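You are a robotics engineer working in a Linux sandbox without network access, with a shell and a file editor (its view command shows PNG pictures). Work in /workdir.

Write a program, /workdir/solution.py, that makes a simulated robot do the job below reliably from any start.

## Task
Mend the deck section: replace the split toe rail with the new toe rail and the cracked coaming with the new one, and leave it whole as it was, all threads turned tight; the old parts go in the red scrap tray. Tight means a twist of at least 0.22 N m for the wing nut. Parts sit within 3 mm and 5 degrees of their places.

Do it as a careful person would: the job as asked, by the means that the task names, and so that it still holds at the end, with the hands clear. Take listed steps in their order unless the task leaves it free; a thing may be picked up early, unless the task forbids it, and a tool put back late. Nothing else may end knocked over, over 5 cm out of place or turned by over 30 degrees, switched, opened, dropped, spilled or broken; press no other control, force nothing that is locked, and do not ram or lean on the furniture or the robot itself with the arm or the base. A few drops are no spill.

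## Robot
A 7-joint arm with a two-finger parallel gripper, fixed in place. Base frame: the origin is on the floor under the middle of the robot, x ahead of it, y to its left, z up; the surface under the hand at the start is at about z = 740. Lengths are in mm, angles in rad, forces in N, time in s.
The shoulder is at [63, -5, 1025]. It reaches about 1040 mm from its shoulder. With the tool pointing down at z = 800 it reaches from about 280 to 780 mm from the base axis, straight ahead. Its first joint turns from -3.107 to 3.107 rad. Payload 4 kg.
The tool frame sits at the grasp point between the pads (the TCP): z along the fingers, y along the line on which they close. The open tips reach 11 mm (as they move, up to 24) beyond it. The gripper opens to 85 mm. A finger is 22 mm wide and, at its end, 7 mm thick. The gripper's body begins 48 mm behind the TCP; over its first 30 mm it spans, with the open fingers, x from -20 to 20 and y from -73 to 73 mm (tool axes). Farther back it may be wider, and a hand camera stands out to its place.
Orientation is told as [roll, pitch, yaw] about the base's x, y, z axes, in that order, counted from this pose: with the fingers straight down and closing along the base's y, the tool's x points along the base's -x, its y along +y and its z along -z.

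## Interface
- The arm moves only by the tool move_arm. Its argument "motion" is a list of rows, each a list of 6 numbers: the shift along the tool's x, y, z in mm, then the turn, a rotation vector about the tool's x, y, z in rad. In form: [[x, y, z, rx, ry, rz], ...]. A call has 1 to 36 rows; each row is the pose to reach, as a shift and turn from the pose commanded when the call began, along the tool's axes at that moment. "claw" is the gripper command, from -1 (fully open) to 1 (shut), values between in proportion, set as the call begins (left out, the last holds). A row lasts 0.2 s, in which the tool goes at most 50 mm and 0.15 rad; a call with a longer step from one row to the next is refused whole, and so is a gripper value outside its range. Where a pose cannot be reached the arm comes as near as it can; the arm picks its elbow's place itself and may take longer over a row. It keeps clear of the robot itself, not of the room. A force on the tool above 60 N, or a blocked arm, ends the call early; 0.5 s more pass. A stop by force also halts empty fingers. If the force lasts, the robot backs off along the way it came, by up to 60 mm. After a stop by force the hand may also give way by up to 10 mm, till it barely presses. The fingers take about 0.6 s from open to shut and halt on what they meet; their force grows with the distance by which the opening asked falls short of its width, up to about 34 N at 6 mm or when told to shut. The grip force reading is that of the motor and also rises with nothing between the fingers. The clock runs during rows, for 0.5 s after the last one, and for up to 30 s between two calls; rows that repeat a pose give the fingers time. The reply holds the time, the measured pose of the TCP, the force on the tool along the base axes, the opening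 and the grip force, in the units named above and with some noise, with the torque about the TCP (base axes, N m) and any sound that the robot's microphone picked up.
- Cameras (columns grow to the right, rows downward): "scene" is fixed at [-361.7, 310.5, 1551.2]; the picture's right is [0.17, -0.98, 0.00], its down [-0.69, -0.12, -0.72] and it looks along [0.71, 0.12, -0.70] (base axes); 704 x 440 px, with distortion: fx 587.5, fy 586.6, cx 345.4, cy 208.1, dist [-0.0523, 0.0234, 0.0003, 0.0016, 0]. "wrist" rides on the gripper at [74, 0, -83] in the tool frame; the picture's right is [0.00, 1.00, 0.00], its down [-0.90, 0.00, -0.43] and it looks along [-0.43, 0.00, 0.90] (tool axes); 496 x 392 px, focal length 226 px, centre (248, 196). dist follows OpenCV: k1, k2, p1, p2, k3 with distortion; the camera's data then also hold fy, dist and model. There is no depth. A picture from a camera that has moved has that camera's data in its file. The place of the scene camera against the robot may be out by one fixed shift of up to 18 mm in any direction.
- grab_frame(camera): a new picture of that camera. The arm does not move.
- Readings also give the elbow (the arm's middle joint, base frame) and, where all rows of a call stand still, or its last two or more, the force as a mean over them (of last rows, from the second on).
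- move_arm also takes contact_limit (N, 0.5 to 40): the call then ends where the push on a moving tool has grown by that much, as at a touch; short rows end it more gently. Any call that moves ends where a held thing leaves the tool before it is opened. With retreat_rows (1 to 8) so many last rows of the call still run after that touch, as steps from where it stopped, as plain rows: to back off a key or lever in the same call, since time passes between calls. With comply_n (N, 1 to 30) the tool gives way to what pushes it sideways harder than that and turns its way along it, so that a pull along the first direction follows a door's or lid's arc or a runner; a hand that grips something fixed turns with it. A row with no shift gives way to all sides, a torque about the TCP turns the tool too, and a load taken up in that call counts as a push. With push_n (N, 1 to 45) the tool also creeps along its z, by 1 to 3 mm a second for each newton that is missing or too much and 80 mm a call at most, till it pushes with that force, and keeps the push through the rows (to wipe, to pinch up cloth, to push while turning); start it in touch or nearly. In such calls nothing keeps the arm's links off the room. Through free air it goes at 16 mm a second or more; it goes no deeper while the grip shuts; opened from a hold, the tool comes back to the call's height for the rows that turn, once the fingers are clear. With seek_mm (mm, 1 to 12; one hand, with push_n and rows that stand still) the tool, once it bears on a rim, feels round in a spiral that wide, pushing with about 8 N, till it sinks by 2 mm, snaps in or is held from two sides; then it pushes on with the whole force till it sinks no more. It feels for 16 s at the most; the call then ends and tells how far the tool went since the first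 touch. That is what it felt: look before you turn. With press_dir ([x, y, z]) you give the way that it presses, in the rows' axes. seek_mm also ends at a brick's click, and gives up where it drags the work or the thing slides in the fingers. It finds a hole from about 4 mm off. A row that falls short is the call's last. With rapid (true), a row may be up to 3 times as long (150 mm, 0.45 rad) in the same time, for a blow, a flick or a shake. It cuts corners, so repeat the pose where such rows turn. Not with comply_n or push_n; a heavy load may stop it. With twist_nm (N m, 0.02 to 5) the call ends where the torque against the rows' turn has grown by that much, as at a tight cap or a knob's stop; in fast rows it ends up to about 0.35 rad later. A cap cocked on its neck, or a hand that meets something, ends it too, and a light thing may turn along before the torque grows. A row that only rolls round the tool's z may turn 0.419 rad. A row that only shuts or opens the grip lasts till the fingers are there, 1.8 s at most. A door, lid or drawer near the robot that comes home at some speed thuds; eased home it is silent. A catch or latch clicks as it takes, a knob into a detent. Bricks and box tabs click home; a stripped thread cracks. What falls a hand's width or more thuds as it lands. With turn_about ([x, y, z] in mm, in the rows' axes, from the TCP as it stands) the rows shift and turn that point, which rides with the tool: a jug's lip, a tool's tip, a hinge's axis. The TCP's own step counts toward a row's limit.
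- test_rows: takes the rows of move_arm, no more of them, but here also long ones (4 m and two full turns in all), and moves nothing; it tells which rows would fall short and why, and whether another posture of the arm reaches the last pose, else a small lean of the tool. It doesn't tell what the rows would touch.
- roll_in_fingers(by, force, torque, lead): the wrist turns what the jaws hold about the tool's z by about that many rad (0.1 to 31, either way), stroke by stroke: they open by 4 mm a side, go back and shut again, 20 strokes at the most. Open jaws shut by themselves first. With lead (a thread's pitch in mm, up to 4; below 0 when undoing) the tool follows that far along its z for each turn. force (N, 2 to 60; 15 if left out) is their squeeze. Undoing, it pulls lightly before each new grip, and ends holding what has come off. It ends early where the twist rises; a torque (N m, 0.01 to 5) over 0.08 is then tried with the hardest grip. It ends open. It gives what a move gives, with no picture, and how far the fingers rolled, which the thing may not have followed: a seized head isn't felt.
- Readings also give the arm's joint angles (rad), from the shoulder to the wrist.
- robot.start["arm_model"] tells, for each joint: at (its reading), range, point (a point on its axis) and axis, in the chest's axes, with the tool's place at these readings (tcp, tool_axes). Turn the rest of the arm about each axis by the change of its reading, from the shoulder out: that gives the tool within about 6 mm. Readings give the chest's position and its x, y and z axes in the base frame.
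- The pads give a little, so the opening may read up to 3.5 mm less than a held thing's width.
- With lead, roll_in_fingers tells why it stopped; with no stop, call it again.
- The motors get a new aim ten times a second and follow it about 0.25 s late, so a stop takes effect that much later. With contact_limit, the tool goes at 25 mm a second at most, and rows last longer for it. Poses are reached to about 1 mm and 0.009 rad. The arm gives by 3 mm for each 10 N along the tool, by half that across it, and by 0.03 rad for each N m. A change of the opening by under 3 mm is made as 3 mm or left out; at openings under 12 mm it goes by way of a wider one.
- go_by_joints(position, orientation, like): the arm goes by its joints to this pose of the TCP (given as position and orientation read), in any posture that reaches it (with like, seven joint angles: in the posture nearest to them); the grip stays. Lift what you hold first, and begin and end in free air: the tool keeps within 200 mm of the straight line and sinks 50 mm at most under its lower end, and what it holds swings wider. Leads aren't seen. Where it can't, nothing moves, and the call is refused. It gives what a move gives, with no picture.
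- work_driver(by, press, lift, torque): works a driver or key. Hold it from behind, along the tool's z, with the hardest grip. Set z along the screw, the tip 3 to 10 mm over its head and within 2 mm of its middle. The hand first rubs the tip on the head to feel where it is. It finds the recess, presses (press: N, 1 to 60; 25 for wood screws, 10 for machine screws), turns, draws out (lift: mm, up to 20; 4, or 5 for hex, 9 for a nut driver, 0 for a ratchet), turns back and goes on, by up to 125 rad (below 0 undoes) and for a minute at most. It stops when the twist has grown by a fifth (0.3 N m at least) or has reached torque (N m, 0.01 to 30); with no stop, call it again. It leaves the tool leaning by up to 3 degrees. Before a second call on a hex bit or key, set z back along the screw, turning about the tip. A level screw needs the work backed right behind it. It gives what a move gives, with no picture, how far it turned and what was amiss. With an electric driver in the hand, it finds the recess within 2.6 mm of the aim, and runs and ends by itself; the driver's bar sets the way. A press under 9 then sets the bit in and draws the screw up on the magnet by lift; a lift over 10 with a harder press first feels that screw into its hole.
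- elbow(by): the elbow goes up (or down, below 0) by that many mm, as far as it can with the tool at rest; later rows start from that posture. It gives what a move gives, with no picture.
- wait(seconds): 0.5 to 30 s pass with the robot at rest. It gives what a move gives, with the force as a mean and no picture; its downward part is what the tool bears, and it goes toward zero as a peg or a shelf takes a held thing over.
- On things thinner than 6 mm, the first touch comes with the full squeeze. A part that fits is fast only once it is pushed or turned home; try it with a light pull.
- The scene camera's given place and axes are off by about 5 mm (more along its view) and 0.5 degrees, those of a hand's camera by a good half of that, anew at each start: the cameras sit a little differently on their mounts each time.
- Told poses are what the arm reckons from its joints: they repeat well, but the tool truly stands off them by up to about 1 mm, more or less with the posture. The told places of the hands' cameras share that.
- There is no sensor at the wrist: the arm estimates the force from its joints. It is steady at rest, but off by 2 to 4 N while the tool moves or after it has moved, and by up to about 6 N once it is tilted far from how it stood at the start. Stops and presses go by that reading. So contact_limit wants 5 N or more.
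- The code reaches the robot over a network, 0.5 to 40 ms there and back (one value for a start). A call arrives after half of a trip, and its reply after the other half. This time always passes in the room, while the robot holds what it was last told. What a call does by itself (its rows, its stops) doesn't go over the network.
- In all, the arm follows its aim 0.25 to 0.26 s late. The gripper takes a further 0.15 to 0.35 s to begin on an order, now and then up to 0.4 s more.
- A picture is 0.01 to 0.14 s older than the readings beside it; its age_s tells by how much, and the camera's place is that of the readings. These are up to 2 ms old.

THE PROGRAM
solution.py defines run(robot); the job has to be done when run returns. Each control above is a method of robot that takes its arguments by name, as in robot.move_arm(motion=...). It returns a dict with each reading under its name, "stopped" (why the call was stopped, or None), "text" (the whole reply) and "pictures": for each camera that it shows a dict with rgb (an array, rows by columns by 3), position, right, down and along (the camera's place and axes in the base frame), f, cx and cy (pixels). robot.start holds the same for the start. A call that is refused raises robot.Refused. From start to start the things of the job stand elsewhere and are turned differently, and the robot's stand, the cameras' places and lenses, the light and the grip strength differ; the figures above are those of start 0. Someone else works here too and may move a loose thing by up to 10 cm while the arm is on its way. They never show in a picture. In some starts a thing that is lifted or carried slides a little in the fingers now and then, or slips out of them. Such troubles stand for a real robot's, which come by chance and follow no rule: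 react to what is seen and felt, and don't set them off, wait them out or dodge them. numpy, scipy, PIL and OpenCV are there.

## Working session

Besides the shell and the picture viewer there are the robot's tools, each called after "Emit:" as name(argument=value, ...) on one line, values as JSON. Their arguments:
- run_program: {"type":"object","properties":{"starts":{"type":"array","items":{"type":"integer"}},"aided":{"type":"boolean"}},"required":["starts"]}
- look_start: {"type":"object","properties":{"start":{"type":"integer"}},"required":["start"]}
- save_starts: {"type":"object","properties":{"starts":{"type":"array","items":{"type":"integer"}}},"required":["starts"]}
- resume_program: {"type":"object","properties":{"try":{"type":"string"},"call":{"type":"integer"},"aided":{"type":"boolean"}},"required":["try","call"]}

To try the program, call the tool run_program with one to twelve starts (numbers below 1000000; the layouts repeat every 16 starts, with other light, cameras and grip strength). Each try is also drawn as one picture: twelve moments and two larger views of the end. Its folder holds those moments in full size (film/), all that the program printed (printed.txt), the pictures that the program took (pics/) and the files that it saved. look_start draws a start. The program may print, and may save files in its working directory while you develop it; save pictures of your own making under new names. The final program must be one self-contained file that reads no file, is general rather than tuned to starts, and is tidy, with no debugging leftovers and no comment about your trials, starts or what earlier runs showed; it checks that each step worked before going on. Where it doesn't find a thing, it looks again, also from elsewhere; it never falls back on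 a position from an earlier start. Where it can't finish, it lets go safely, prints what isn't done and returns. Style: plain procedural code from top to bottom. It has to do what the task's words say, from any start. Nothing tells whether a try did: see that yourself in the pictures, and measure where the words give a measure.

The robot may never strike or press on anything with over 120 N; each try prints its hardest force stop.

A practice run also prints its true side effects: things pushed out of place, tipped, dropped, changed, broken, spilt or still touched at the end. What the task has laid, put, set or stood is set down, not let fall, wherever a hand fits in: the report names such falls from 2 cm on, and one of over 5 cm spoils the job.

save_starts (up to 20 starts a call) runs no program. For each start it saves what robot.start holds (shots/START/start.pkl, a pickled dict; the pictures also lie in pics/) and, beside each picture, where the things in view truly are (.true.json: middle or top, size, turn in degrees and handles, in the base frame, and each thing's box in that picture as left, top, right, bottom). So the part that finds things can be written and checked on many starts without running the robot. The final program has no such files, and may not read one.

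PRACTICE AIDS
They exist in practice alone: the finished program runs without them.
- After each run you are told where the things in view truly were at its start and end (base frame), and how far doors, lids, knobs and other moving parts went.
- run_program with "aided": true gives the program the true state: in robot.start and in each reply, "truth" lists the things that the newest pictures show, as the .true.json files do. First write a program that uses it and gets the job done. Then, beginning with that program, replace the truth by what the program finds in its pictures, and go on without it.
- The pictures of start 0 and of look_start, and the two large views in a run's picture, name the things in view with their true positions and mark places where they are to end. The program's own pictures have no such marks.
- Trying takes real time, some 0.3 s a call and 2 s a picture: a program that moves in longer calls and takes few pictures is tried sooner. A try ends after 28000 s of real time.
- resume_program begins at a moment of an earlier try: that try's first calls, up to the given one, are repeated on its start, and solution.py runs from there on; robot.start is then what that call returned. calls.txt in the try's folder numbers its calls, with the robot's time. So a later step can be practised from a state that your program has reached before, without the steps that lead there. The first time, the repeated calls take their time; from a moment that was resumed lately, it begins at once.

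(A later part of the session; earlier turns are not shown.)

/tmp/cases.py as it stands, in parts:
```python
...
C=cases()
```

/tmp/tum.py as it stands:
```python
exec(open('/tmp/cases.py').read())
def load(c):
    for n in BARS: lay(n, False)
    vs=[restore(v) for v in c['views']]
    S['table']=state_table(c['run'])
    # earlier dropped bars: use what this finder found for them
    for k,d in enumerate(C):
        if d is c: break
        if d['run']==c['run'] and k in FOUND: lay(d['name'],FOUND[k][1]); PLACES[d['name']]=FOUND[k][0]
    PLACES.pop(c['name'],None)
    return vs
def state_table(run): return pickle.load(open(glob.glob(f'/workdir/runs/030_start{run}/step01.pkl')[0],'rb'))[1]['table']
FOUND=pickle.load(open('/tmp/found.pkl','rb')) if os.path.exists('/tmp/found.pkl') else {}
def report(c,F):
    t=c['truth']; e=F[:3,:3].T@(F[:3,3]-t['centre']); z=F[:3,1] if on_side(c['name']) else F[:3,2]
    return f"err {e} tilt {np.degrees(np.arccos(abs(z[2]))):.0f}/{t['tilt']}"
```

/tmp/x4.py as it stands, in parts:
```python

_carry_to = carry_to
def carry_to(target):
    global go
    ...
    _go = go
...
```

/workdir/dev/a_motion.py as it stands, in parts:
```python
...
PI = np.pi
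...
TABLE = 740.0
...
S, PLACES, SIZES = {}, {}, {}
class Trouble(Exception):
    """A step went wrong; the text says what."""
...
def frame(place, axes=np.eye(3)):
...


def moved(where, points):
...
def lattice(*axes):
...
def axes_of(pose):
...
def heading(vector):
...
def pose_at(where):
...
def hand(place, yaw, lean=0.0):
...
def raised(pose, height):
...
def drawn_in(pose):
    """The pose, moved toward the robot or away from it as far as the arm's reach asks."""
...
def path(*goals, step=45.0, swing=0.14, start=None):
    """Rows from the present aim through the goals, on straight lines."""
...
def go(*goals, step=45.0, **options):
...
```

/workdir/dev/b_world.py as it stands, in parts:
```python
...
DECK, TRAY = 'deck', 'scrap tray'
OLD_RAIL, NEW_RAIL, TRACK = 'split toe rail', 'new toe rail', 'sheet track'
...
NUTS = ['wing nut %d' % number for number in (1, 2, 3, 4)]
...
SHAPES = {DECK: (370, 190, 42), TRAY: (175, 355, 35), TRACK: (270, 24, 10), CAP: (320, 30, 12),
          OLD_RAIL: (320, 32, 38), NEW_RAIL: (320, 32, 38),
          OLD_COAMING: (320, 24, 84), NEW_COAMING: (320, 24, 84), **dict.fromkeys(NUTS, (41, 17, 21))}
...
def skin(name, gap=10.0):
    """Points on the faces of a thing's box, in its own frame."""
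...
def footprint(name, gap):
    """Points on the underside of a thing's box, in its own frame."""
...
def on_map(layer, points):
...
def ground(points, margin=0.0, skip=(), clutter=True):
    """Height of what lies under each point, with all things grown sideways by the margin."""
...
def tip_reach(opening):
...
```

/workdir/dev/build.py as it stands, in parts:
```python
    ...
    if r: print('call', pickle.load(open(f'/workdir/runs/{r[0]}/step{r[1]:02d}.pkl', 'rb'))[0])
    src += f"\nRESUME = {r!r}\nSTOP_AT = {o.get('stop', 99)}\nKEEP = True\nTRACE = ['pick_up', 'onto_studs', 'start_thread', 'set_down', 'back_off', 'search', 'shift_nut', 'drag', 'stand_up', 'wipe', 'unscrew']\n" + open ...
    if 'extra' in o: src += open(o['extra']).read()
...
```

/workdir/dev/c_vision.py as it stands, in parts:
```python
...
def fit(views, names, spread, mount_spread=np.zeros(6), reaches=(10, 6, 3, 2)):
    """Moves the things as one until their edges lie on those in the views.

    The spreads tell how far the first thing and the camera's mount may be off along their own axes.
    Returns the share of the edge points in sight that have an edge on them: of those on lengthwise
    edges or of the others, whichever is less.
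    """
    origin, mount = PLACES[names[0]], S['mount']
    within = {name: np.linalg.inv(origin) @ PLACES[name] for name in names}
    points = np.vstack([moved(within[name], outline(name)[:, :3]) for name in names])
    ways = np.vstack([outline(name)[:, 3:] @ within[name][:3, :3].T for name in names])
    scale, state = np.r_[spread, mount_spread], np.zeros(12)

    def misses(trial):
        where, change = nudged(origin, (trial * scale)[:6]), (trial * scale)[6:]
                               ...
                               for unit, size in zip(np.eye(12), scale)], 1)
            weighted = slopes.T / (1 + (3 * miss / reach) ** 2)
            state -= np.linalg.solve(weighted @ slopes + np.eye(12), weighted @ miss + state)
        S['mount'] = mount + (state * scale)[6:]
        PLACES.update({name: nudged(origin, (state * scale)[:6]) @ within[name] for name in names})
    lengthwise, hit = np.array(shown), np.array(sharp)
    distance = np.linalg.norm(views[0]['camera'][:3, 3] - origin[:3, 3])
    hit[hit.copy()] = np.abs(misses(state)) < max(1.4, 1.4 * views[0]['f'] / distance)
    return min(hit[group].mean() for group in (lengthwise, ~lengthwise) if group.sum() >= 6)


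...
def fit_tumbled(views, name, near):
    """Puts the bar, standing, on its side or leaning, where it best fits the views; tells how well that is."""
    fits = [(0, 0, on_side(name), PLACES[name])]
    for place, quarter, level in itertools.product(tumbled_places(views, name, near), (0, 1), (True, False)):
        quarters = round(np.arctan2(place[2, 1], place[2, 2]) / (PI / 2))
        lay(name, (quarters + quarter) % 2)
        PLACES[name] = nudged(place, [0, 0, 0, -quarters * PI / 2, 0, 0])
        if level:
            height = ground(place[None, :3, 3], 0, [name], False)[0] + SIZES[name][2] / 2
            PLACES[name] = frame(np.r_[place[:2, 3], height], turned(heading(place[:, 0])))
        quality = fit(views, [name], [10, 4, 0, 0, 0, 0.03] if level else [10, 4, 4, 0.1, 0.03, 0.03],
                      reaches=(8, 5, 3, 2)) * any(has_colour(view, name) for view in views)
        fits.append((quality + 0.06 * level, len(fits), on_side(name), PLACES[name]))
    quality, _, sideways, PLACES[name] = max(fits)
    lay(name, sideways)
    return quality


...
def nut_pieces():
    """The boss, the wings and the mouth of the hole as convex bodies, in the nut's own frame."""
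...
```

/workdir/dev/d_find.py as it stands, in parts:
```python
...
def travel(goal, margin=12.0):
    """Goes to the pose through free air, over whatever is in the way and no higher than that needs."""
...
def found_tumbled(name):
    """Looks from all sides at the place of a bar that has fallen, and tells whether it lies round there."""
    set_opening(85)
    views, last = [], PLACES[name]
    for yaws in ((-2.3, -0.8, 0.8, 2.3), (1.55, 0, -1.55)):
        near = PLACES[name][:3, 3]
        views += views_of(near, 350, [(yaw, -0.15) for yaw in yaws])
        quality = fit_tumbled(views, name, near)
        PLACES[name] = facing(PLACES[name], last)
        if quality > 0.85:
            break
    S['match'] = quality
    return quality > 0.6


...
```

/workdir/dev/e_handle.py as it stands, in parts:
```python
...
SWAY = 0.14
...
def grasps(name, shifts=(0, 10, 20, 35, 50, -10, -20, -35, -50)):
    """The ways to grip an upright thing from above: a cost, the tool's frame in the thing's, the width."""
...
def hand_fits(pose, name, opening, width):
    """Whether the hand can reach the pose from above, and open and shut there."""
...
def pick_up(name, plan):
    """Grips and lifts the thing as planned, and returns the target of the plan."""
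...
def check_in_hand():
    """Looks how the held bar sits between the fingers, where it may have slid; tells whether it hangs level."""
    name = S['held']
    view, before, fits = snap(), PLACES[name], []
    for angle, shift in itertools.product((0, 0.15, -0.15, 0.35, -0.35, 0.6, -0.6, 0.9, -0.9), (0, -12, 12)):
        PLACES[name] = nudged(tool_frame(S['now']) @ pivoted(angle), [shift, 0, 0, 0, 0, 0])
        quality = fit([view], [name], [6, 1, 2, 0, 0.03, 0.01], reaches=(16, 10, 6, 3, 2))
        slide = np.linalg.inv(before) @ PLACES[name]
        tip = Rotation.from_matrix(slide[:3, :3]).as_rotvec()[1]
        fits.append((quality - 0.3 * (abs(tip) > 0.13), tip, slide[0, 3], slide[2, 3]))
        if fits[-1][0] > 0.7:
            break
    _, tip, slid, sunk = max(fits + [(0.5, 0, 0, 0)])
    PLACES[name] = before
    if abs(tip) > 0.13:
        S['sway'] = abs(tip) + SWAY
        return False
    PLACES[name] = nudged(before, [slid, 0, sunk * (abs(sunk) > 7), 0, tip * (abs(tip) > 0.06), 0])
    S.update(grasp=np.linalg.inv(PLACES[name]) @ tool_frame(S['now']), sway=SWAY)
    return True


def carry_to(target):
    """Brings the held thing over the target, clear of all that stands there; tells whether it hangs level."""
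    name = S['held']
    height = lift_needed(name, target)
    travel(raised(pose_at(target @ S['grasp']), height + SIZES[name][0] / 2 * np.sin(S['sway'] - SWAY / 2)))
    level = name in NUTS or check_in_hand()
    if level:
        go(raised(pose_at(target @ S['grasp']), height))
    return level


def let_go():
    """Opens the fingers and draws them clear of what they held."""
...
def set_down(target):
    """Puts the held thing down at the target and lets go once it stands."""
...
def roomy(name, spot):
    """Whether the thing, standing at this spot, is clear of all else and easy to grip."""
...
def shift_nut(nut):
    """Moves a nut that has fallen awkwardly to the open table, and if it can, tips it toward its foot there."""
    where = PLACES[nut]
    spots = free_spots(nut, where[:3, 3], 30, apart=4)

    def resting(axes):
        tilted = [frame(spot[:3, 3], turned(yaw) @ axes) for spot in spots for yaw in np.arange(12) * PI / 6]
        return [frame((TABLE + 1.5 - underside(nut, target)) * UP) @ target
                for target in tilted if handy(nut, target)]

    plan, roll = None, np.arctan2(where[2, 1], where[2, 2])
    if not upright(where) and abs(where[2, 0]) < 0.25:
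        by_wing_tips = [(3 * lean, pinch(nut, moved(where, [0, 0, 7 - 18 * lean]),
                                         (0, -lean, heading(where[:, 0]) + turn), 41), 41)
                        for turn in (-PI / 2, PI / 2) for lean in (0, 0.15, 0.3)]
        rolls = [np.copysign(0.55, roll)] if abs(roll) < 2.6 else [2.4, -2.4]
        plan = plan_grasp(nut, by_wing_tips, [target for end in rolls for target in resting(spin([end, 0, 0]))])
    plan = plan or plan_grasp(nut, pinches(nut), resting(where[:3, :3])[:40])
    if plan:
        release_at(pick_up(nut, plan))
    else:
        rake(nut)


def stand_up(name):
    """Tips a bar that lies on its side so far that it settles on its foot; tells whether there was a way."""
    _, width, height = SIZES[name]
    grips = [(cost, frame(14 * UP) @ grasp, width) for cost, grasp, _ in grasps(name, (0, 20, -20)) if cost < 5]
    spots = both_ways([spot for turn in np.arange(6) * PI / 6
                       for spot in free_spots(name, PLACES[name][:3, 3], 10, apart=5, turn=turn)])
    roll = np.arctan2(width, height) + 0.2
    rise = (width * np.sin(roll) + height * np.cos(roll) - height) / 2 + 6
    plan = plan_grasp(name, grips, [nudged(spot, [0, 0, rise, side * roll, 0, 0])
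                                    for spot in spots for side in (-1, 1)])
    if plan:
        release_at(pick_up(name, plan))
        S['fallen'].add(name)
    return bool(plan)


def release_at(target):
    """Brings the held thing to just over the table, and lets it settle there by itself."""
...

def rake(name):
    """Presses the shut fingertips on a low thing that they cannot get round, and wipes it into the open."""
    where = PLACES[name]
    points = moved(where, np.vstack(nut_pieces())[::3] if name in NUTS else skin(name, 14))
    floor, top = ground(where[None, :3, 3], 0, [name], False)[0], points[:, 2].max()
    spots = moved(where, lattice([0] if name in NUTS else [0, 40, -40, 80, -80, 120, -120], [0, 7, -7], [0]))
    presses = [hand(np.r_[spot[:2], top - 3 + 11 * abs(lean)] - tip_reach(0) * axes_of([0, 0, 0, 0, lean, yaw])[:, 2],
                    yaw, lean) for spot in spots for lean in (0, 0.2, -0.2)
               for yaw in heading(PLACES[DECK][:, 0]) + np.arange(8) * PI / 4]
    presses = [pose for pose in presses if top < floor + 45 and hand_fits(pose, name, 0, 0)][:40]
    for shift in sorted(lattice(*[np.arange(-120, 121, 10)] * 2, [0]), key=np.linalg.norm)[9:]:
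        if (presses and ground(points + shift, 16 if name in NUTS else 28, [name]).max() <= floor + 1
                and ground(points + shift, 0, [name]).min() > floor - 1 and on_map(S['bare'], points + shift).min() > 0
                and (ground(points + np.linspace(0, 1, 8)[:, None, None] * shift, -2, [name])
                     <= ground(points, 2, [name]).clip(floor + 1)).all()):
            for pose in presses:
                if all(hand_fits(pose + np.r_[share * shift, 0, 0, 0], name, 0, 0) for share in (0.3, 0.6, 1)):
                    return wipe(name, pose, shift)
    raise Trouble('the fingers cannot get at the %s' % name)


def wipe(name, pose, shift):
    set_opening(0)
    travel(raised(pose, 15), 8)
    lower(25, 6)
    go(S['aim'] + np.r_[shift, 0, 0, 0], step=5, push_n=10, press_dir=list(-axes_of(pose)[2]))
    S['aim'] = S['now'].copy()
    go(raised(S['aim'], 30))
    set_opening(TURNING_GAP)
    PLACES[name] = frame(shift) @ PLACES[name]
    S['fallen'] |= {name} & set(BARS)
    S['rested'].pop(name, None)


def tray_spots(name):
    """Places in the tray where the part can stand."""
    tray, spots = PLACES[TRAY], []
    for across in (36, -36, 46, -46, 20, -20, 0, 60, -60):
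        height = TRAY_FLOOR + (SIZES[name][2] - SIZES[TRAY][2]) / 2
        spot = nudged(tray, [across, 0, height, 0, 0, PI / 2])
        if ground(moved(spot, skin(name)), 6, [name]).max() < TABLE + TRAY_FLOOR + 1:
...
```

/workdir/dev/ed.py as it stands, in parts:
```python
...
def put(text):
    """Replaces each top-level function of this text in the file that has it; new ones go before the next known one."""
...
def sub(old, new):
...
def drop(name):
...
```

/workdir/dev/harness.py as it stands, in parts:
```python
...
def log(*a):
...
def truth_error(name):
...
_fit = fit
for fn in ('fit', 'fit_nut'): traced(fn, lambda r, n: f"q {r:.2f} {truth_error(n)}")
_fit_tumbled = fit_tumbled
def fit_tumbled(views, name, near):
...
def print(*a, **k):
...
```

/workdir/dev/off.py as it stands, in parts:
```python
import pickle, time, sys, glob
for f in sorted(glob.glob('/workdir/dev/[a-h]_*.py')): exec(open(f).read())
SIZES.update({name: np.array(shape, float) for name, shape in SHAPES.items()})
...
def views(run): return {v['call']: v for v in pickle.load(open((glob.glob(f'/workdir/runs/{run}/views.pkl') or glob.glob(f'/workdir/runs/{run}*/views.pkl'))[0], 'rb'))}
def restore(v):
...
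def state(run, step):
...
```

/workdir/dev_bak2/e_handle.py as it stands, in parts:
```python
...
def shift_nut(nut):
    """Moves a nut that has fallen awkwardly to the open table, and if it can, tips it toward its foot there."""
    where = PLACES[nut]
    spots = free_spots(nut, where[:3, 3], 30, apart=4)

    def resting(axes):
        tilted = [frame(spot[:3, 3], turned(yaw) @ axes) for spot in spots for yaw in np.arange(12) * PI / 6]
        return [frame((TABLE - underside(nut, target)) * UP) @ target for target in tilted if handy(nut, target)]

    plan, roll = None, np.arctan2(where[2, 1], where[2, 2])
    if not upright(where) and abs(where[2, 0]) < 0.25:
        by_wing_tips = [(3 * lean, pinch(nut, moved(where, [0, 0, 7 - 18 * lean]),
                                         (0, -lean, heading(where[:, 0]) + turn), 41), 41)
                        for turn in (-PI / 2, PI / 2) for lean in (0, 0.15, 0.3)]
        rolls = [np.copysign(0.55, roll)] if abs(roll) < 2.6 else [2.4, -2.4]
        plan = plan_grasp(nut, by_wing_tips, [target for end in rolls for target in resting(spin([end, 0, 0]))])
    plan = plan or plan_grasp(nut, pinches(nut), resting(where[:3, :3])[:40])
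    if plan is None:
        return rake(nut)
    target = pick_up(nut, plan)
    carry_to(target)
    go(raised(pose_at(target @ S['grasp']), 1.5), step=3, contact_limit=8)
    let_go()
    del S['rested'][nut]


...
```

```bash
cd /workdir; cat > /tmp/e.py <<'E'
import sys; sys.path.insert(0,'/workdir/dev')
from ed import *
sub('''    return min(hit[group].mean() for group in (lengthwise, ~lengthwise) if group.sum() >= 6)''',
    '''    return min(hit[group].mean() if group.sum() >= 6 else 0.6 for group in (lengthwise, ~lengthwise))''')
sub('''    edges or of the others, whichever is less.
''','''    edges or of the others, whichever is less; a kind that hardly shows counts as doubtful.
''')
sub("max(fits + [(0.5, 0, 0, 0)])","max(fits + [(0.61, 0, 0, 0)])")
sub("quality + 0.06 * level","quality + 0.1 * level")
sub('''    S['match'] = quality
    return quality > 0.6
''','''    S['match'] = min(quality, 1)
    return quality > 0.65
''')
sub("        if quality > 0.85:\n            break","        if quality > 0.88:\n            break")
sub('''    travel(raised(pose_at(target @ S['grasp']), height + SIZES[name][0] / 2 * np.sin(S['sway'] - SWAY / 2)))
''','''    dip = SIZES[name][0] / 2 * np.sin(S['sway'] - SWAY / 2)
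    travel(drawn_in(raised(pose_at(target @ S['grasp']), height + dip)))
''')
sub('''    if plan:
        release_at(pick_up(name, plan))
        S['fallen'].add(name)
''','''    if plan:
        target = pick_up(name, plan)
        S['opening'] = width + 5
        set_down(target)
        S['fallen'].add(name)
''')
sub("- height) / 2 + 6","- height) / 2 + 5")
drop('release_at')
sub('''    if plan:
        release_at(pick_up(nut, plan))
    else:
        rake(nut)
''','''    if plan is None:
        return rake(nut)
    target = pick_up(nut, plan)
    carry_to(target)
    go(pose_at(target @ S['grasp']), step=3, contact_limit=8)
    let_go()
    del S['rested'][nut]
''')
put('''def rake(name):
    """Presses the shut fingertips on a low thing that they cannot get round, and wipes it into the open."""
    where = PLACES[name]
    points = moved(where, np.vstack(nut_pieces())[::3] if name in NUTS else skin(name, 14))
    floor, top = ground(where[None, :3, 3], 0, [name], False)[0], points[:, 2].max()
    spots = moved(where, lattice([0] if name in NUTS else [0, 40, -40, 80, -80, 120, -120], [0, 7, -7], [0]))
    presses = [hand(np.r_[spot[:2], top - 3 + 11 * abs(lean)] - tip_reach(0) * axes_of([0, 0, 0, 0, lean, yaw])[:, 2],
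                    yaw, lean) for spot in spots for lean in (0, 0.2, -0.2)
               for yaw in heading(PLACES[DECK][:, 0]) + np.arange(8) * PI / 4]
    presses = [pose for pose in presses if top < floor + 45 and hand_fits(pose, name, 0, 0)][:40]

    def in_the_open(shift):
        goal = frame(shift) @ where
        if name in NUTS:
            return abs(ground(points + shift, 16, [name]) - floor).max() < 1 and supported(name, goal)
        return supported(name, goal) and any(hand_fits(pose_at(goal @ grasp), name, width + 26, width)
                                             for _, grasp, width in grasps(name, (0, 120, -120))[::5])

    for shift in sorted(lattice(*[np.arange(-120, 121, 10)] * 2, [0]), key=np.linalg.norm)[9:] if presses else []:
        if ((ground(points + np.linspace(0, 1, 12)[:, None, None] * shift, -1, [name])
             <= ground(points, 3, [name]).clip(floor + 1)).all() and in_the_open(shift)):
            for pose in presses:
                if all(hand_fits(pose + np.r_[share * shift, 0, 0, 0], name, 0, 0) for share in (0.3, 0.6, 1)):
                    return wipe(name, pose, shift)
    raise Trouble('the fingers cannot get at the %s' % name)


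def supported(name, where):
    """Whether the thing would lie safely there, on the table or on something higher."""
    floor = ground(PLACES[name][None, :3, 3], 0, [name], False)[0]
    return (np.abs(ground(moved(where, lattice([-10, 10], [-8, 8], [0])), 0, [name]) - floor).max() < 2
            and (floor > TABLE or on_map(S['bare'], moved(where, footprint(name, 14))).min() > 8))


def liftable(name, where):
    """Whether the bar could lie there, and be lifted from there by about its middle."""
    if where[2, 3] - SIZES[name][2] / 2 < TABLE + 2:
        return supported(name, where) and roomy(name, where)
    return supported(name, where) and any(hand_fits(pose_at(where @ grasp), name, width + 18, width)
                                          for cost, grasp, width in grasps(name, (0, 35, -35)) if cost < 12)
''')
s=open('/workdir/dev/harness.py').read()
s=s.replace("_fit_tumbled = fit_tumbled","""_cih = check_in_hand
def check_in_hand():
    global fit
    Q = []; keep, fit = fit, lambda *a, **k: Q.append(_fit(*a, **k)) or Q[-1]
    try: r = _cih()
    finally: fit = keep
    log('in hand', S['held'], r, f"n {len(Q)} q {max(Q):.2f} {truth_error(S['held'])}"); return r
_fit_tumbled = fit_tumbled""")
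open('/workdir/dev/harness.py','w').write(s)
E
python /tmp/e.py; cat > /tmp/t.py <<'E'
exec(open('/workdir/dev/off.py').read())
wipe=lambda n,p,s:print('  wipe',p,PLACES[DECK][:3,:3].T@s)
state('031_start35',5); v=views('031_start35'); restore(v[max(v)])
t0=time.time(); rake(TRACK); print(time.time()-t0)
exec(open('/tmp/tum.py').read())
wipe=lambda n,p,s:print('  wipe',p,PLACES[DECK][:3,:3].T@s)
SIZES.update({name: np.array(shape, float) for name, shape in SHAPES.items()})
c=C[0]; vs=load(c); name=c['name']; PLACES[name]=c['last']
S.update({k:v for k,v in pickle.load(open(f'/workdir/runs/030_start{c["run"]}/step01.pkl','rb'))[1].items() if k in ('clutter','bare','table edge')})
fit_tumbled(vs,name,c['last'][:3,3]);t0=time.time(); rake(TRACK); print(time.time()-t0)
E
python /tmp/t.py 2>&1 | tail -4
```

```text
  wipe [468.58 275.69 814.72   0.     0.2   -2.36] [-63.64  -7.03   0.  ]
3.3162271976470947
  wipe [421.63 479.97 785.     0.     0.    -2.36] [77.78  7.14  0.  ]
2.6283762454986572
```

```bash
cd /workdir; python dev/build.py extra=/tmp/x4.py; cat > /tmp/g.sh <<'E'
for d in /workdir/runs/$1*; do echo "## $d"; grep -h "tumbled\|SAID\|stand_up\|> drag\|> wipe\|fell short\|> search\|CRASH\|Error\|shift_nut" $d/log.txt | sed 's/  */ /g; s/NOTE tumbled//; s/SAID Trouble: //; s/ up 1.00//; s/^ *\([0-9]*\) [0-9]* /\1 /' | cut -c1-130 | tail -n +${3:-1} | head -${2:-20}; done
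E
```

```text
(no output)
```

Emit:
run_program(starts=[32,39,47,35], aided=true)

```text
start 32: the program ran to its end; ended at 678 s after 410 calls; force stops 0; side effects: none; picture: runs/032_start32/film.png
truly, at the start (base frame, mm): new toe rail middle [205.0, 627.0, 759.0], turned 49.0 degrees; sheet track middle [295.0, 366.0, 825.0], turned -45.0 degrees; new coaming middle [156.0, 725.0, 782.0], turned 32.0 degrees; coaming cap middle [373.0, 443.0, 872.0], turned -45.0 degrees; wing nut middle [224.0, 436.0, 840.0], turned -45.0 degrees; wing nut middle [366.0, 295.0, 840.0], turned -45.0 degrees; wing nut middle [302.0, 514.0, 888.0], turned -45.0 degrees; wing nut middle [443.0, 373.0, 888.0], turned -45.0 degrees; split toe rail middle [295.0, 366.0, 801.0], turned -45.0 degrees; cracked coaming middle [373.0, 443.0, 824.0], turned -45.0 degrees; red scrap tray top [583.0, 209.0, 744.0], turned -45.0 degrees; red scrap tray middle [583.0, 209.0, 757.0], turned -45.0 degrees
truly, at the end (base frame, mm): new toe rail middle [296.0, 366.0, 801.0], turned -45.0 degrees; sheet track middle [296.0, 365.0, 825.0], turned -45.0 degrees; new coaming middle [155.0, 726.0, 782.0], turned 33.0 degrees; coaming cap middle [373.0, 443.0, 872.0], turned -45.0 degrees; wing nut middle [375.0, 575.0, 751.0], turned 112.0 degrees; wing nut middle [503.0, 447.0, 751.0], turned 113.0 degrees; wing nut middle [302.0, 514.0, 888.0], turned -45.0 degrees; wing nut middle [443.0, 373.0, 888.0], turned -45.0 degrees; split toe rail middle [557.0, 233.0, 760.0], turned -135.0 degrees; cracked coaming middle [373.0, 443.0, 824.0], turned -45.0 degrees; red scrap tray top [582.0, 207.0, 744.0], turned -45.0 degrees; red scrap tray middle [582.0,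 207.0, 757.0], turned -45.0 degrees
Trouble: TESTDROP sheet track.
Trouble: TESTDROP split toe rail.
Trouble: TESTDROP new toe rail.
Trouble: TESTDROP sheet track.
The deck section is mended.

start 39: the program ran to its end; ended at 776 s after 468 calls; force stops 0; side effects: none; picture: runs/032_start39/film.png
truly, at the start (base frame, mm): new toe rail middle [358.0, 515.0, 759.0], turned 23.0 degrees; sheet track middle [472.0, 260.0, 825.0], turned -45.0 degrees; new coaming middle [208.0, 603.0, 782.0], turned -156.0 degrees; coaming cap middle [549.0, 337.0, 872.0], turned -45.0 degrees; wing nut middle [401.0, 330.0, 840.0], turned -45.0 degrees; wing nut middle [542.0, 189.0, 840.0], turned -45.0 degrees; wing nut middle [479.0, 408.0, 888.0], turned -45.0 degrees; wing nut middle [620.0, 267.0, 888.0], turned -45.0 degrees; split toe rail middle [472.0, 260.0, 801.0], turned -45.0 degrees; cracked coaming middle [549.0, 337.0, 824.0], turned -45.0 degrees; red scrap tray top [760.0, 103.0, 744.0], turned -45.0 degrees
truly, at the end (base frame, mm): new toe rail middle [471.0, 260.0, 801.0], turned -45.0 degrees; sheet track middle [471.0, 260.0, 825.0], turned -45.0 degrees; new coaming middle [207.0, 602.0, 782.0], turned -157.0 degrees; coaming cap middle [549.0, 337.0, 872.0], turned -45.0 degrees; wing nut middle [559.0, 462.0, 751.0], turned 113.0 degrees; wing nut middle [679.0, 343.0, 751.0], turned 113.0 degrees; wing nut middle [479.0, 408.0, 888.0], turned -44.0 degrees; wing nut middle [620.0, 267.0, 888.0], turned -45.0 degrees; split toe rail middle [735.0, 128.0, 763.0], turned 45.0 degrees; cracked coaming middle [549.0, 337.0, 824.0], turned -45.0 degrees; red scrap tray top [760.0, 103.0, 744.0], turned -45.0 degrees
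Trouble: TESTDROP sheet track.
Trouble: TESTDROP split toe rail.
Trouble: TESTDROP new toe rail.
Trouble: the new toe rail slipped out of the fingers.
Trouble: TESTDROP sheet track.
The deck section is mended.

start 47: the program ran to its end; ended at 724 s after 416 calls; force stops 0; side effects: none; picture: runs/032_start47/film.png
truly, at the start (base frame, mm): new toe rail middle [636.0, 208.0, 759.0], turned 2.0 degrees; sheet track middle [567.0, 0.0, 825.0], turned -90.0 degrees; new coaming middle [634.0, 377.0, 782.0], turned -18.0 degrees; coaming cap middle [677.0, 0.0, 872.0], turned -90.0 degrees; wing nut middle [567.0, 100.0, 840.0], turned -90.0 degrees; wing nut middle [567.0, -100.0, 840.0], turned -90.0 degrees; wing nut middle [677.0, 100.0, 888.0], turned -90.0 degrees; wing nut middle [677.0, -100.0, 888.0], turned -90.0 degrees; split toe rail middle [567.0, 0.0, 801.0], turned -90.0 degrees; cracked coaming middle [677.0, 0.0, 824.0], turned -90.0 degrees; red scrap tray top [660.0, -315.0, 744.0], turned -90.0 degrees
truly, at the end (base frame, mm): new toe rail middle [567.0, 1.0, 801.0], turned -90.0 degrees; sheet track middle [514.0, -22.0, 757.0], turned -93.0 degrees; new coaming middle [634.0, 377.0, 782.0], turned -18.0 degrees; coaming cap middle [677.0, 0.0, 872.0], turned -90.0 degrees; wing nut middle [772.0, 90.0, 751.0], turned 67.0 degrees; wing nut middle [773.0, -90.0, 751.0], turned 68.0 degrees; wing nut middle [677.0, 100.0, 888.0], turned -90.0 degrees; wing nut middle [677.0, -100.0, 888.0], turned -90.0 degrees; split toe rail middle [670.0, -297.0, 763.0], turned -178.0 degrees; cracked coaming middle [677.0, 0.0, 824.0], turned -90.0 degrees
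Trouble: TESTDROP sheet track.
Trouble: TESTDROP split toe rail.
Trouble: TESTDROP new toe rail.
Trouble: TESTDROP sheet track.
Trouble: the fingers cannot get at the sheet track.
Trouble: the fingers cannot get at the sheet track.
Trouble: the fingers cannot get at the sheet track.
Trouble: the fingers cannot get at the sheet track.
Trouble: the fingers cannot get at the sheet track.
Not done: put the sheet track back.

start 35: the program ran to its end; ended at 469 s after 258 calls; force stops 0; side effects: none; picture: runs/032_start35/film.png
truly, at the start (base frame, mm): new toe rail middle [260.0, 457.0, 759.0], turned 37.0 degrees; sheet track middle [401.0, 260.0, 825.0], turned -45.0 degrees; new coaming middle [136.0, 624.0, 782.0], turned 57.0 degrees; coaming cap middle [479.0, 337.0, 872.0], turned -45.0 degrees; wing nut middle [330.0, 330.0, 840.0], turned -45.0 degrees; wing nut middle [472.0, 189.0, 840.0], turned -45.0 degrees; wing nut middle [408.0, 408.0, 888.0], turned -45.0 degrees; wing nut middle [549.0, 267.0, 888.0], turned -45.0 degrees; split toe rail middle [401.0, 260.0, 801.0], turned -45.0 degrees; cracked coaming middle [479.0, 337.0, 824.0], turned -45.0 degrees; red scrap tray top [689.0, 103.0, 744.0], turned -45.0 degrees
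truly, at the end (base frame, mm): new toe rail middle [260.0, 457.0, 759.0], turned 37.0 degrees; sheet track middle [401.0, 260.0, 825.0], turned -45.0 degrees; new coaming middle [136.0, 624.0, 782.0], turned 57.0 degrees; coaming cap middle [479.0, 337.0, 872.0], turned -45.0 degrees; wing nut middle [330.0, 330.0, 848.0], turned 121.0 degrees; wing nut middle [611.0, 340.0, 751.0], turned 112.0 degrees; wing nut middle [408.0, 408.0, 888.0], turned -45.0 degrees; wing nut middle [549.0, 267.0, 888.0], turned -45.0 degrees; split toe rail middle [401.0, 260.0, 801.0], turned -45.0 degrees; cracked coaming middle [479.0, 337.0, 824.0], turned -45.0 degrees; red scrap tray top [689.0, 103.0, 744.0], turned -45.0 degrees
Trouble: the wing nut 2 slipped out of the fingers.
Trouble: the wing nut 2 slipped out of the fingers.
Trouble: row 1 steps farther than a row can; nothing moved.
Trouble: row 1 steps farther than a row can; nothing moved.
Trouble: the wing nut 2 slipped out of the fingers.
Trouble: the wing nut 2 slipped out of the fingers.
Not done: take off the wing nut 2.
Not done: take off the sheet track.
Not done: put the split toe rail in the tray.
Not done: fit the new toe rail.
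Not done: put the sheet track back.
```

```bash
sh /tmp/g.sh 032 18 5
```

```text
## /workdir/runs/032_start32
282 TESTDROP new toe rail. 40.5
297  new toe rail 4 Q 1.03 side True at [-305.6 -20.3 -5. ] yaw -89 err [0.3 0.4 0. ] -0.2 tilt 90 3s
297 > stand_up new toe rail
330  new toe rail 4 Q 1.02 side False at [-349.3 -158.3 -2. ] yaw -179 err [0.3 0.3 0. ] -0.4 tilt 0 3s
367 TESTDROP sheet track. 32.3
384  sheet track 4 Q 1.08 side False at [ 3.9 -153.9 -16. ] yaw -1 err [0.1 0.3 0. ] 0.4 tilt 0 4s
410 SAID The deck section is mended. 48.4
## /workdir/runs/032_start35
237 the wing nut 2 slipped out of the fingers. 0.0
254 the wing nut 2 slipped out of the fingers. 0.0
258 SAID Not done: take off the wing nut 2. 50.4
258 SAID Not done: take off the sheet track. 50.4
258 SAID Not done: put the split toe rail in the tray. 50.4
258 SAID Not done: fit the new toe rail. 50.4
258 SAID Not done: put the sheet track back. 50.4
## /workdir/runs/032_start39
281 TESTDROP new toe rail. 40.4
296  new toe rail 4 Q 1.02 side True at [-160.5 -4.6 37. ] yaw -4 err [1. 0.7 0. ] 0.7 tilt 90 3s
296 > stand_up new toe rail
320 > stand_up new toe rail
328 the new toe rail slipped out of the fingers. 0.0
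344  new toe rail 4 Q 0.91 side True at [-282.2 184. -5. ] yaw -175 err [-1.7 -0.2 0. ] -0.1 tilt 90 3s
344 > stand_up new toe rail
344 > drag new toe rail
357 > stand_up new toe rail
388  new toe rail 4 Q 1.06 side False at [-230.6 194.2 -2. ] yaw 90 err [ 0. -0.3 0. ] 0.3 tilt 180 3s
427 TESTDROP sheet track. 32.5
442  sheet track 4 Q 1.09 side False at [ 2.5 -144.5 -16. ] yaw -174 err [-2.2 0.1 0. ] 0.3 tilt 180 4s
468 SAID The deck section is mended. 48.4
## /workdir/runs/032_start47
247  split toe rail 4 Q 1.09 side False at [347.7 55.9 2. ] yaw 103 err [-1.1 -0. 0. ] 0.1 tilt 0 4s
274 > drag new toe rail
299 TESTDROP new toe rail. 40.3
315  new toe rail 4 Q 1.05 side False at [ 0.7 -57.5 40. ] yaw 1 err [ 1.2 -1.2 0. ] 0.5 tilt 0 3s
342 > drag sheet track
342 > wipe sheet track
364  sheet track 4 Q 0.91 side False at [ 30.5 -143.2 -16. ] yaw -180 err [0.1 1. 0. ] 0.3 tilt 0 4s
377 TESTDROP sheet track. 32.5
393  sheet track 4 Q 0.98 side False at [ 22. -109.4 -3.7] yaw -3 up 0.96 err [ 0.5 -0.1 0.3] 0.4 tilt 5 4s
393 > drag sheet track
393 the fingers cannot get at the sheet track. 85.3
398 > drag sheet track
398 the fingers cannot get at the sheet track. 85.3
403 > drag sheet track
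403 the fingers cannot get at the sheet track. 85.3
408 > drag sheet track
408 the fingers cannot get at the sheet track. 85.3
413 > drag sheet track
```

```bash
cd /workdir; python dev/lg.py 032_start35 150 258 | grep -v "free_spots" | cut -c1-170 | head -40; python - <<'E'
import pickle,numpy as np
A=pickle.load(open('/workdir/runs/032_start35/arm.pkl','rb'))
for a in A:
    if 176<=a[0]<=200: print(a[0],a[1][:4],a[2],a[3],a[4],a[8], a[5][-1])
E
```

```text
## 032_start35  258    469 
 165 310 ! move_arm stopped in row 2: the held thing left the tool; the commanded pose is [329.8, 330.8, 888.0] w 0.0 []
 165 310 SAID Trouble: the wing nut 2 slipped out of the fingers. 0.0
 165 310 > back_off None
 171 317 fit_nut wing nut 2 q 0.61 at [-100.3 -55.8 87.5] yaw -15 up 1.00 err [-0.8 1.4 0.5] 1.0 tilt 0 
 174 322 fit_nut wing nut 2 q 0.64 at [-99.6 -56.6 87.5] yaw -16 up 1.00 err [-0. 0.8 0.5] -0.2 tilt 0 
 174 322 > unscrew wing nut 2
 178 331 lower None short -0.4 w 49.9 
 180 336 ! move_arm stopped in row 7: the held thing left the tool; the commanded pose is [337.2, 338.3, 873.1] w 0.0 []
 182 337 SAID Trouble: the wing nut 2 slipped out of the fingers. 0.0
 182 337 > back_off None
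 188 346 fit_nut wing nut 2 q 0.61 at [-100. -55.9 87.5] yaw -13 up 1.00 err [-0.5 1.4 0.5] 1.4 tilt 0 
 191 351 fit_nut wing nut 2 q 0.62 at [-99.6 -56.6 87.5] yaw -13 up 1.00 err [0. 0.8 0.5] 0.6 tilt 0 
 191 351 > unscrew wing nut 2
 195 360 lower None short -0.3 w 50.4 
 197 364 ! move_arm stopped in row 7: the held thing left the tool; the commanded pose is [338.1, 345.3, 871.4] w 0.0 []
 201 367 SAID Trouble: row 1 steps farther than a row can; nothing moved. 52.5
 201 367 > back_off None
 207 375 fit_nut wing nut 2 q 0.61 at [-99.5 -56.6 87.5] yaw -14 up 1.00 err [0.1 0.8 0.5] -0.3 tilt 0 
 210 380 fit_nut wing nut 2 q 0.64 at [-100.2 -56. 87.5] yaw -13 up 1.00 err [-0.6 1.3 0.5] 0.9 tilt 0 
 210 380 > unscrew wing nut 2
 214 394 lower None short -0.3 w 50.4 
 216 398 ! move_arm stopped in row 7: the held thing left the tool; the commanded pose is [337.1, 344.7, 872.4] w 0.0 []
 220 401 SAID Trouble: row 1 steps farther than a row can; nothing moved. 51.2
 220 401 > back_off None
 226 410 fit_nut wing nut 2 q 0.61 at [-99.6 -56.6 87.5] yaw -14 up 1.00 err [0.1 0.8 0.5] -0.4 tilt 0 
 229 415 fit_nut wing nut 2 q 0.63 at [-100.6 -55.8 87.5] yaw -14 up 1.00 err [-1.1 1.3 0.5] 0.5 tilt 0 
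 229 415 > unscrew wing nut 2
 233 428 lower None short -0.9 w 50.4 
 235 432 ! move_arm stopped in row 7: the held thing left the tool; the commanded pose is [338.8, 345.6, 870.5] w 0.0 []
 237 434 SAID Trouble: the wing nut 2 slipped out of the fingers. 0.0
 237 434 > back_off None
 243 442 fit_nut wing nut 2 q 0.60 at [-100.5 -55.8 87.5] yaw -12 up 1.00 err [-1. 1.4 0.5] 1.6 tilt 0 
 246 447 fit_nut wing nut 2 q 0.62 at [-99.4 -56.5 87.5] yaw -14 up 1.00 err [0.3 1. 0.5] 0.3 tilt 0 
 246 447 > unscrew wing nut 2
 250 456 lower None short 0.1 w 49.7 
 252 460 ! move_arm stopped in row 7: the held thing left the tool; the commanded pose is [337.2, 338.7, 873.2] w 0.0 []
 254 462 SAID Trouble: the wing nut 2 slipped out of the fingers. 0.0
 254 462 > back_off None
 258 469 SAID Not done: take off the wing nut 2. 50.4
176 elbo 325.5 [285.5, 305.3, 910.0] [-0.003, 0.402, -2.621] 49.9 -0.698
177 move 329.5 [330.7, 329.7, 894.7] [0.004, 0.001, 2.072] 49.9 -1.501
178 move 331.2 [330.9, 330.1, 864.2] [0.004, 0.001, 2.072] 49.9 -1.463
179 move 332.7 [330.6, 329.9, 864.2] [0.005, 0.001, 2.072] 15.6 -1.463
180 move 335.6 [337.2, 338.3, 873.1] [0.023, 0.026, -1.525] 0.0 -0.103
181 move 336.3 [337.1, 338.4, 874.9] [0.019, 0.024, -1.529] 0.0 -0.099
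182 move 337.2 [336.7, 337.6, 895.4] [0.021, 0.024, -1.529] 0.0 -0.07
183 move 338.5 [336.7, 337.7, 895.2] [0.019, 0.023, -1.529] 50.4 -0.07
184 move 339.5 [335.3, 338.2, 945.4] [0.021, 0.024, -1.529] 50.4 -0.017
185 elbo 342.4 [335.6, 338.1, 945.1] [0.021, 0.024, -1.529] 50.4 0.63
186 move 345.1 [367.1, 294.0, 909.7] [0.002, 0.399, -0.787] 50.4 1.841
187 move 345.8 [367.1, 294.0, 910.0] [0.002, 0.398, -0.787] 50.4 1.84Traceback (most recent call last):
  File "<stdin>", line 4, in <module>
TypeError: 'NoneType' object is not subscriptable
```

```bash
cd /workdir; python - <<'E'
import pickle,numpy as np
np.set_printoptions(precision=2,suppress=True,linewidth=200)
A=pickle.load(open('/workdir/runs/032_start35/arm.pkl','rb'))
for a in A:
    if a[3] and (a[0] in (95,100,110,120,140,150) or 160<=a[0]<=186 or a[0] in(194,197)): print(a[0],a[1][:4],a[2],np.round(a[3]),round(a[4][2],2),a[8], np.array(a[5]),np.round(a[6]),np.round(a[7]))
E
```

```text
95 move 174.2 [472. 188. 888.] -0.8 14.3 [-0.27  0.93 -1.3   1.7   0.94  1.28  1.1 ] [ 378.  -98. 1283.] [-1. -0. -0.]
100 move 186.4 [610. 340. 767.] -0.8 44.7 [ 0.46  1.09 -0.25  0.98  0.25  1.09  1.66] [ 398.  159. 1219.] [-3. -1. -0.]
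110 move 206.3 [330. 330. 859.] -0.78 49.9 [ 0.14  0.97 -1.33  1.82  1.    1.22  0.57] [ 401.   38. 1269.] [-2. -1.  0.]
120 move 224.7 [330. 330. 860.] -0.8 50.4 [ 0.15  0.96 -1.32  1.82  1.    1.23  0.56] [ 399.   41. 1271.] [-2. -1.  2.]
140 move 265.6 [331. 330. 862.] -0.79 50.4 [ 0.14  0.96 -1.33  1.82  1.    1.23  0.56] [ 399.   39. 1271.] [-2. -1.  2.]
150 move 286.5 [330. 330. 863.] 2.35 14.3 [ 1.52  0.67  0.98  1.87 -0.67  0.98 -1.03] [  82.  264. 1352.] [-2. -3.  2.]
160 move 301.0 [331. 330. 864.] -0.8 49.7 [ 0.14  0.95 -1.32  1.82  0.99  1.23  0.56] [ 397.   39. 1274.] [-2. -2.  1.]
161 move 303.6 [330. 331. 864.] 2.35 49.7 [ 1.53  0.67  0.99  1.87 -0.68  0.98 -1.02] [  80.  264. 1352.] [-2.  0.  1.]
162 move 305.1 [330. 330. 865.] 2.35 14.3 [ 1.53  0.67  0.99  1.87 -0.68  0.99 -1.02] [  80.  264. 1352.] [-2.  2.  4.]
163 move 307.8 [330. 330. 865.] -0.8 14.3 [ 0.14  0.95 -1.33  1.82  0.99  1.23  0.56] [ 398.   39. 1273.] [-1. -2.  2.]
164 move 308.5 [330. 331. 868.] -0.8 14.3 [ 0.14  0.95 -1.33  1.81  0.99  1.24  0.56] [ 397.   39. 1274.] [-2. -1.  1.]
165 move 309.5 [330. 331. 888.] -0.79 0.0 [ 0.13  0.92 -1.36  1.79  0.95  1.27  0.6 ] [ 390.   34. 1284.] [-1. -2.  0.]
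166 move 310.8 [330. 331. 888.] -0.79 49.9 [ 0.13  0.92 -1.36  1.79  0.95  1.27  0.6 ] [ 390.   34. 1284.] [-1. -2.  0.]
167 move 311.7 [330. 330. 938.] -0.79 49.9 [ 0.11  0.85 -1.42  1.71  0.86  1.36  0.66] [ 371.   24. 1307.] [-2. -1.  2.]
168 elbo 314.6 [330. 330. 938.] -0.79 49.9 [ 0.64  0.42 -0.34  1.73  0.15  1.02  1.32] [ 198.   96. 1410.] [-2. -1.  1.]
169 move 316.1 [367. 293. 910.] -0.78 49.9 [ 0.17  0.55 -0.47  1.75 -0.18  0.99  1.88] [ 276.   31. 1385.] [-3. -0.  2.]
170 move 316.8 [367. 293. 910.] -0.78 49.9 [ 0.17  0.55 -0.47  1.75 -0.18  0.98  1.88] [ 275.   31. 1385.] [-3. -0.  2.]
172 move 321.8 [285. 305. 910.] -2.62 49.9 [ 1.7   0.2   0.69  2.3   0.2   0.34 -0.7 ] [  56.   87. 1437.] [-1. -0.  1.]
173 move 322.5 [286. 305. 910.] -2.62 49.9 [ 1.7   0.2   0.69  2.3   0.2   0.34 -0.7 ] [  56.   87. 1437.] [-1. -0.  2.]
175 move 324.7 [286. 305. 910.] -2.62 49.9 [ 1.7   0.2   0.69  2.3   0.2   0.34 -0.7 ] [  56.   87. 1437.] [-1. -0.  2.]
176 elbo 325.5 [286. 305. 910.] -2.62 49.9 [ 1.7   0.2   0.69  2.3   0.2   0.34 -0.7 ] [  56.   87. 1437.] [-1. -0.  1.]
177 move 329.5 [331. 330. 895.] 2.07 49.9 [ 1.43  0.54  0.8   1.82 -0.46  0.98 -1.5 ] [  99.  217. 1383.] [-2. -1.  1.]
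178 move 331.2 [331. 330. 864.] 2.07 49.9 [ 1.4   0.59  0.76  1.86 -0.51  0.9  -1.46] [ 109.  233. 1372.] [-2. -2.  1.]
179 move 332.7 [331. 330. 864.] 2.07 15.6 [ 1.4   0.59  0.76  1.86 -0.51  0.9  -1.46] [ 108.  233. 1372.] [-3. -2.  1.]
180 move 335.6 [337. 338. 873.] -1.52 0.0 [ 0.16  0.87 -1.24  1.81  0.93  1.14 -0.1 ] [ 374.   42. 1302.] [-2. -3.  3.]
181 move 336.3 [337. 338. 875.] -1.53 0.0 [ 0.17  0.87 -1.24  1.8   0.92  1.15 -0.1 ] [ 374.   42. 1302.] [-2. -3.  3.]
182 move 337.2 [337. 338. 895.] -1.53 0.0 [ 0.15  0.83 -1.27  1.78  0.88  1.19 -0.07] [ 366.   37. 1312.] [-2. -1.  2.]
183 move 338.5 [337. 338. 895.] -1.53 50.4 [ 0.15  0.83 -1.26  1.78  0.88  1.19 -0.07] [ 366.   37. 1312.] [-2. -1.  2.]
184 move 339.5 [335. 338. 945.] -1.53 50.4 [ 0.12  0.78 -1.34  1.7   0.81  1.29 -0.02] [ 350.   25. 1329.] [-2. -2.  0.]
185 elbo 342.4 [336. 338. 945.] -1.53 50.4 [ 0.72  0.39 -0.23  1.72  0.1   1.    0.63] [ 185.  101. 1414.] [-2. -2.  1.]
186 move 345.1 [367. 294. 910.] -0.79 50.4 [ 0.13  0.56 -0.53  1.75 -0.14  0.97  1.84] [ 281.   23. 1382.] [-2. -3.  1.]
194 move 358.2 [330. 330. 894.] 2.12 50.4 [ 1.43  0.54  0.79  1.83 -0.46  0.97 -1.46] [  99.  216. 1384.] [-2. -2.  1.]
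197 move 364.0 [338. 345. 871.] -1.56 0.0 [ 0.19  0.83 -1.17  1.81  0.89  1.07 -0.1 ] [ 362.   49. 1314.] [-2. -0.  3.]
```

```bash
cd /workdir; sed -n 178,181p runs/032_start35/calls.txt | cut -c1-260; cat > solution.py <<'E'
import numpy as np
def run(robot):
    def say(tag, r): print(tag, r['t'], r['position'], np.round(r['orientation'],2), r['gripper_width'], np.round(r['force']), (r['stopped'] or '')[:40])
    def turn(a, n): return robot.move_arm(motion=[[0,0,0,0,0,a*(i+1)/n] for i in range(n)])
    for i in range(4): say('q', turn(-np.pi/4, 2))
    say('back', turn(np.pi, 16))
    say('mid', turn(-np.pi, 12))
    say('back', turn(np.pi, 8))
    say('fast', turn(-np.pi, 8))
E
```

```text
178 331.2 s move_arm
179 332.7 s move_arm
180 335.6 s move_arm
181 336.3 s move_arm
```

Emit:
resume_program(try="032_start35", call=179)

```text
start 35: the program ran to its end; ended at 350 s after 8 calls; force stops 0; side effects: none; picture: runs/033_start35/film.png
truly, at the start (base frame, mm): new toe rail middle [260.0, 457.0, 759.0], turned 37.0 degrees; sheet track middle [401.0, 260.0, 825.0], turned -45.0 degrees; new coaming middle [136.0, 624.0, 782.0], turned 57.0 degrees; coaming cap middle [479.0, 337.0, 872.0], turned -45.0 degrees; wing nut middle [330.0, 330.0, 840.0], turned -45.0 degrees; wing nut middle [472.0, 189.0, 840.0], turned -45.0 degrees; wing nut middle [408.0, 408.0, 888.0], turned -45.0 degrees; wing nut middle [549.0, 267.0, 888.0], turned -45.0 degrees; split toe rail middle [401.0, 260.0, 801.0], turned -45.0 degrees; cracked coaming middle [479.0, 337.0, 824.0], turned -45.0 degrees; red scrap tray top [689.0, 103.0, 744.0], turned -45.0 degrees
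truly, at the end (base frame, mm): new toe rail middle [260.0, 457.0, 759.0], turned 37.0 degrees; sheet track middle [401.0, 260.0, 825.0], turned -45.0 degrees; new coaming middle [136.0, 624.0, 782.0], turned 57.0 degrees; coaming cap middle [479.0, 337.0, 872.0], turned -45.0 degrees; wing nut middle [278.0, 223.0, 747.0], turned 3.0 degrees; wing nut middle [408.0, 408.0, 888.0], turned -45.0 degrees; split toe rail middle [401.0, 260.0, 801.0], turned -45.0 degrees; cracked coaming middle [479.0, 337.0, 824.0], turned -45.0 degrees; red scrap tray top [689.0, 103.0, 744.0], turned -45.0 degrees; leaflet middle [671.0, 603.0, 873.0], turned -49.0 degrees; red scrap tray middle [689.0, 103.0, 757.0], turned -45.0 degrees
q 333.9 [330.9, 329.2, 864.7] [0.   0.   2.81] 22.4 [-1. -3.  1.] 
q 334.9 [343.5, 330.1, 865.6] [ 0.    0.03 -2.65] 27.3 [18. -4.  2.] 
q 336.2 [329.4, 333.4, 869.1] [ 0.    0.   -2.09] 0.0 [-1. -2.  3.] stopped in row 2: the held thing left th
q 337.2 [329.7, 332.5, 869.4] [ 0.    0.   -1.31] 0.0 [-2.  0.  2.] 
back 340.9 [329.1, 333.1, 868.8] [-0.    0.    1.83] 0.0 [-2. -1.  0.] 
mid 344.2 [329.5, 332.9, 868.8] [ 0.    0.   -1.31] 0.0 [-2. -1.  1.] 
back 346.9 [328.7, 333.3, 869.0] [-0.01  0.    1.84] 0.0 [-2.  0.  1.] 
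fast 349.6 [329.8, 332.4, 868.8] [ 0.    0.   -1.31] 0.0 [-3. -1.  1.]
```

```bash
cd /workdir; cat > solution.py <<'E'
import numpy as np
def run(robot):
    def say(tag, r): print(tag, r['position'], np.round(r['orientation'][2],2), r['gripper_width'], np.round(r['force']), r['ft_torque'], (r['stopped'] or '')[:40])
    def turn(a, n, **k): return robot.move_arm(motion=[[0,0,0,0,0,a*(i+1)/n] for i in range(n)], **k)
    def up(d): return robot.move_arm(motion=[[0,0,-d,0,0,0]])
    say('pull', up(2.5)); say('down', up(-2.5))
    say('cw', turn(0.4, 4)); say('ccw', turn(-0.4, 4)); say('ccw', turn(-0.2, 2)); say('ccw', turn(-0.2, 2))
    say('pull', up(2.5)); say('pull', up(5)); say('pull', up(12))
E
```

```text
(no output)
```

Emit:
resume_program(try="032_start35", call=179)

```text
start 35: the program ran to its end; ended at 341 s after 9 calls; force stops 0; side effects: edge nut is still touched; picture: runs/034_start35/film.png
truly, at the start (base frame, mm): new toe rail middle [260.0, 457.0, 759.0], turned 37.0 degrees; sheet track middle [401.0, 260.0, 825.0], turned -45.0 degrees; new coaming middle [136.0, 624.0, 782.0], turned 57.0 degrees; coaming cap middle [479.0, 337.0, 872.0], turned -45.0 degrees; wing nut middle [330.0, 330.0, 840.0], turned -45.0 degrees; wing nut middle [472.0, 189.0, 840.0], turned -45.0 degrees; wing nut middle [408.0, 408.0, 888.0], turned -45.0 degrees; wing nut middle [549.0, 267.0, 888.0], turned -45.0 degrees; split toe rail middle [401.0, 260.0, 801.0], turned -45.0 degrees; cracked coaming middle [479.0, 337.0, 824.0], turned -45.0 degrees; red scrap tray top [689.0, 103.0, 744.0], turned -45.0 degrees
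truly, at the end (base frame, mm): new toe rail middle [260.0, 457.0, 759.0], turned 37.0 degrees; sheet track middle [401.0, 260.0, 825.0], turned -45.0 degrees; new coaming middle [136.0, 624.0, 782.0], turned 57.0 degrees; coaming cap middle [479.0, 337.0, 872.0], turned -45.0 degrees; wing nut middle [330.0, 331.0, 868.0], turned 119.0 degrees; wing nut middle [408.0, 408.0, 888.0], turned -45.0 degrees; split toe rail middle [401.0, 260.0, 801.0], turned -45.0 degrees; cracked coaming middle [479.0, 337.0, 824.0], turned -45.0 degrees; red scrap tray top [689.0, 103.0, 744.0], turned -45.0 degrees; leaflet middle [671.0, 603.0, 873.0], turned -49.0 degrees; red scrap tray middle [689.0, 103.0, 757.0], turned -45.0 degrees
pull [330.9, 330.3, 867.7] 2.07 15.6 [-2. -2.  2.] [0.33, -0.25, 0.05] 
down [330.6, 330.1, 864.4] 2.07 15.6 [-3. -2.  0.] [0.18, -0.35, 0.08] 
cw [330.4, 329.9, 864.2] 1.67 15.6 [-3. -3.  1.] [0.31, -0.3, -0.02] 
ccw [330.4, 330.1, 865.5] 2.08 14.3 [-3. -2.  4.] [0.09, -0.12, -0.14] 
ccw [330.3, 330.3, 865.6] 2.23 16.1 [-3. -1.  4.] [0.37, -0.11, -1.29] 
ccw [330.3, 329.5, 865.2] 2.42 22.1 [-3. -1.  5.] [0.27, -0.14, -1.45] 
pull [330.3, 329.5, 865.2] 2.42 22.1 [-3. -2. -3.] [0.32, -0.15, -1.46] 
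pull [330.0, 330.2, 871.9] 2.47 14.3 [-2. -1.  1.] [0.33, -0.27, 0.0] 
pull [330.1, 330.2, 884.7] 2.47 14.3 [-2. -2.  1.] [0.31, -0.11, -0.1]
```

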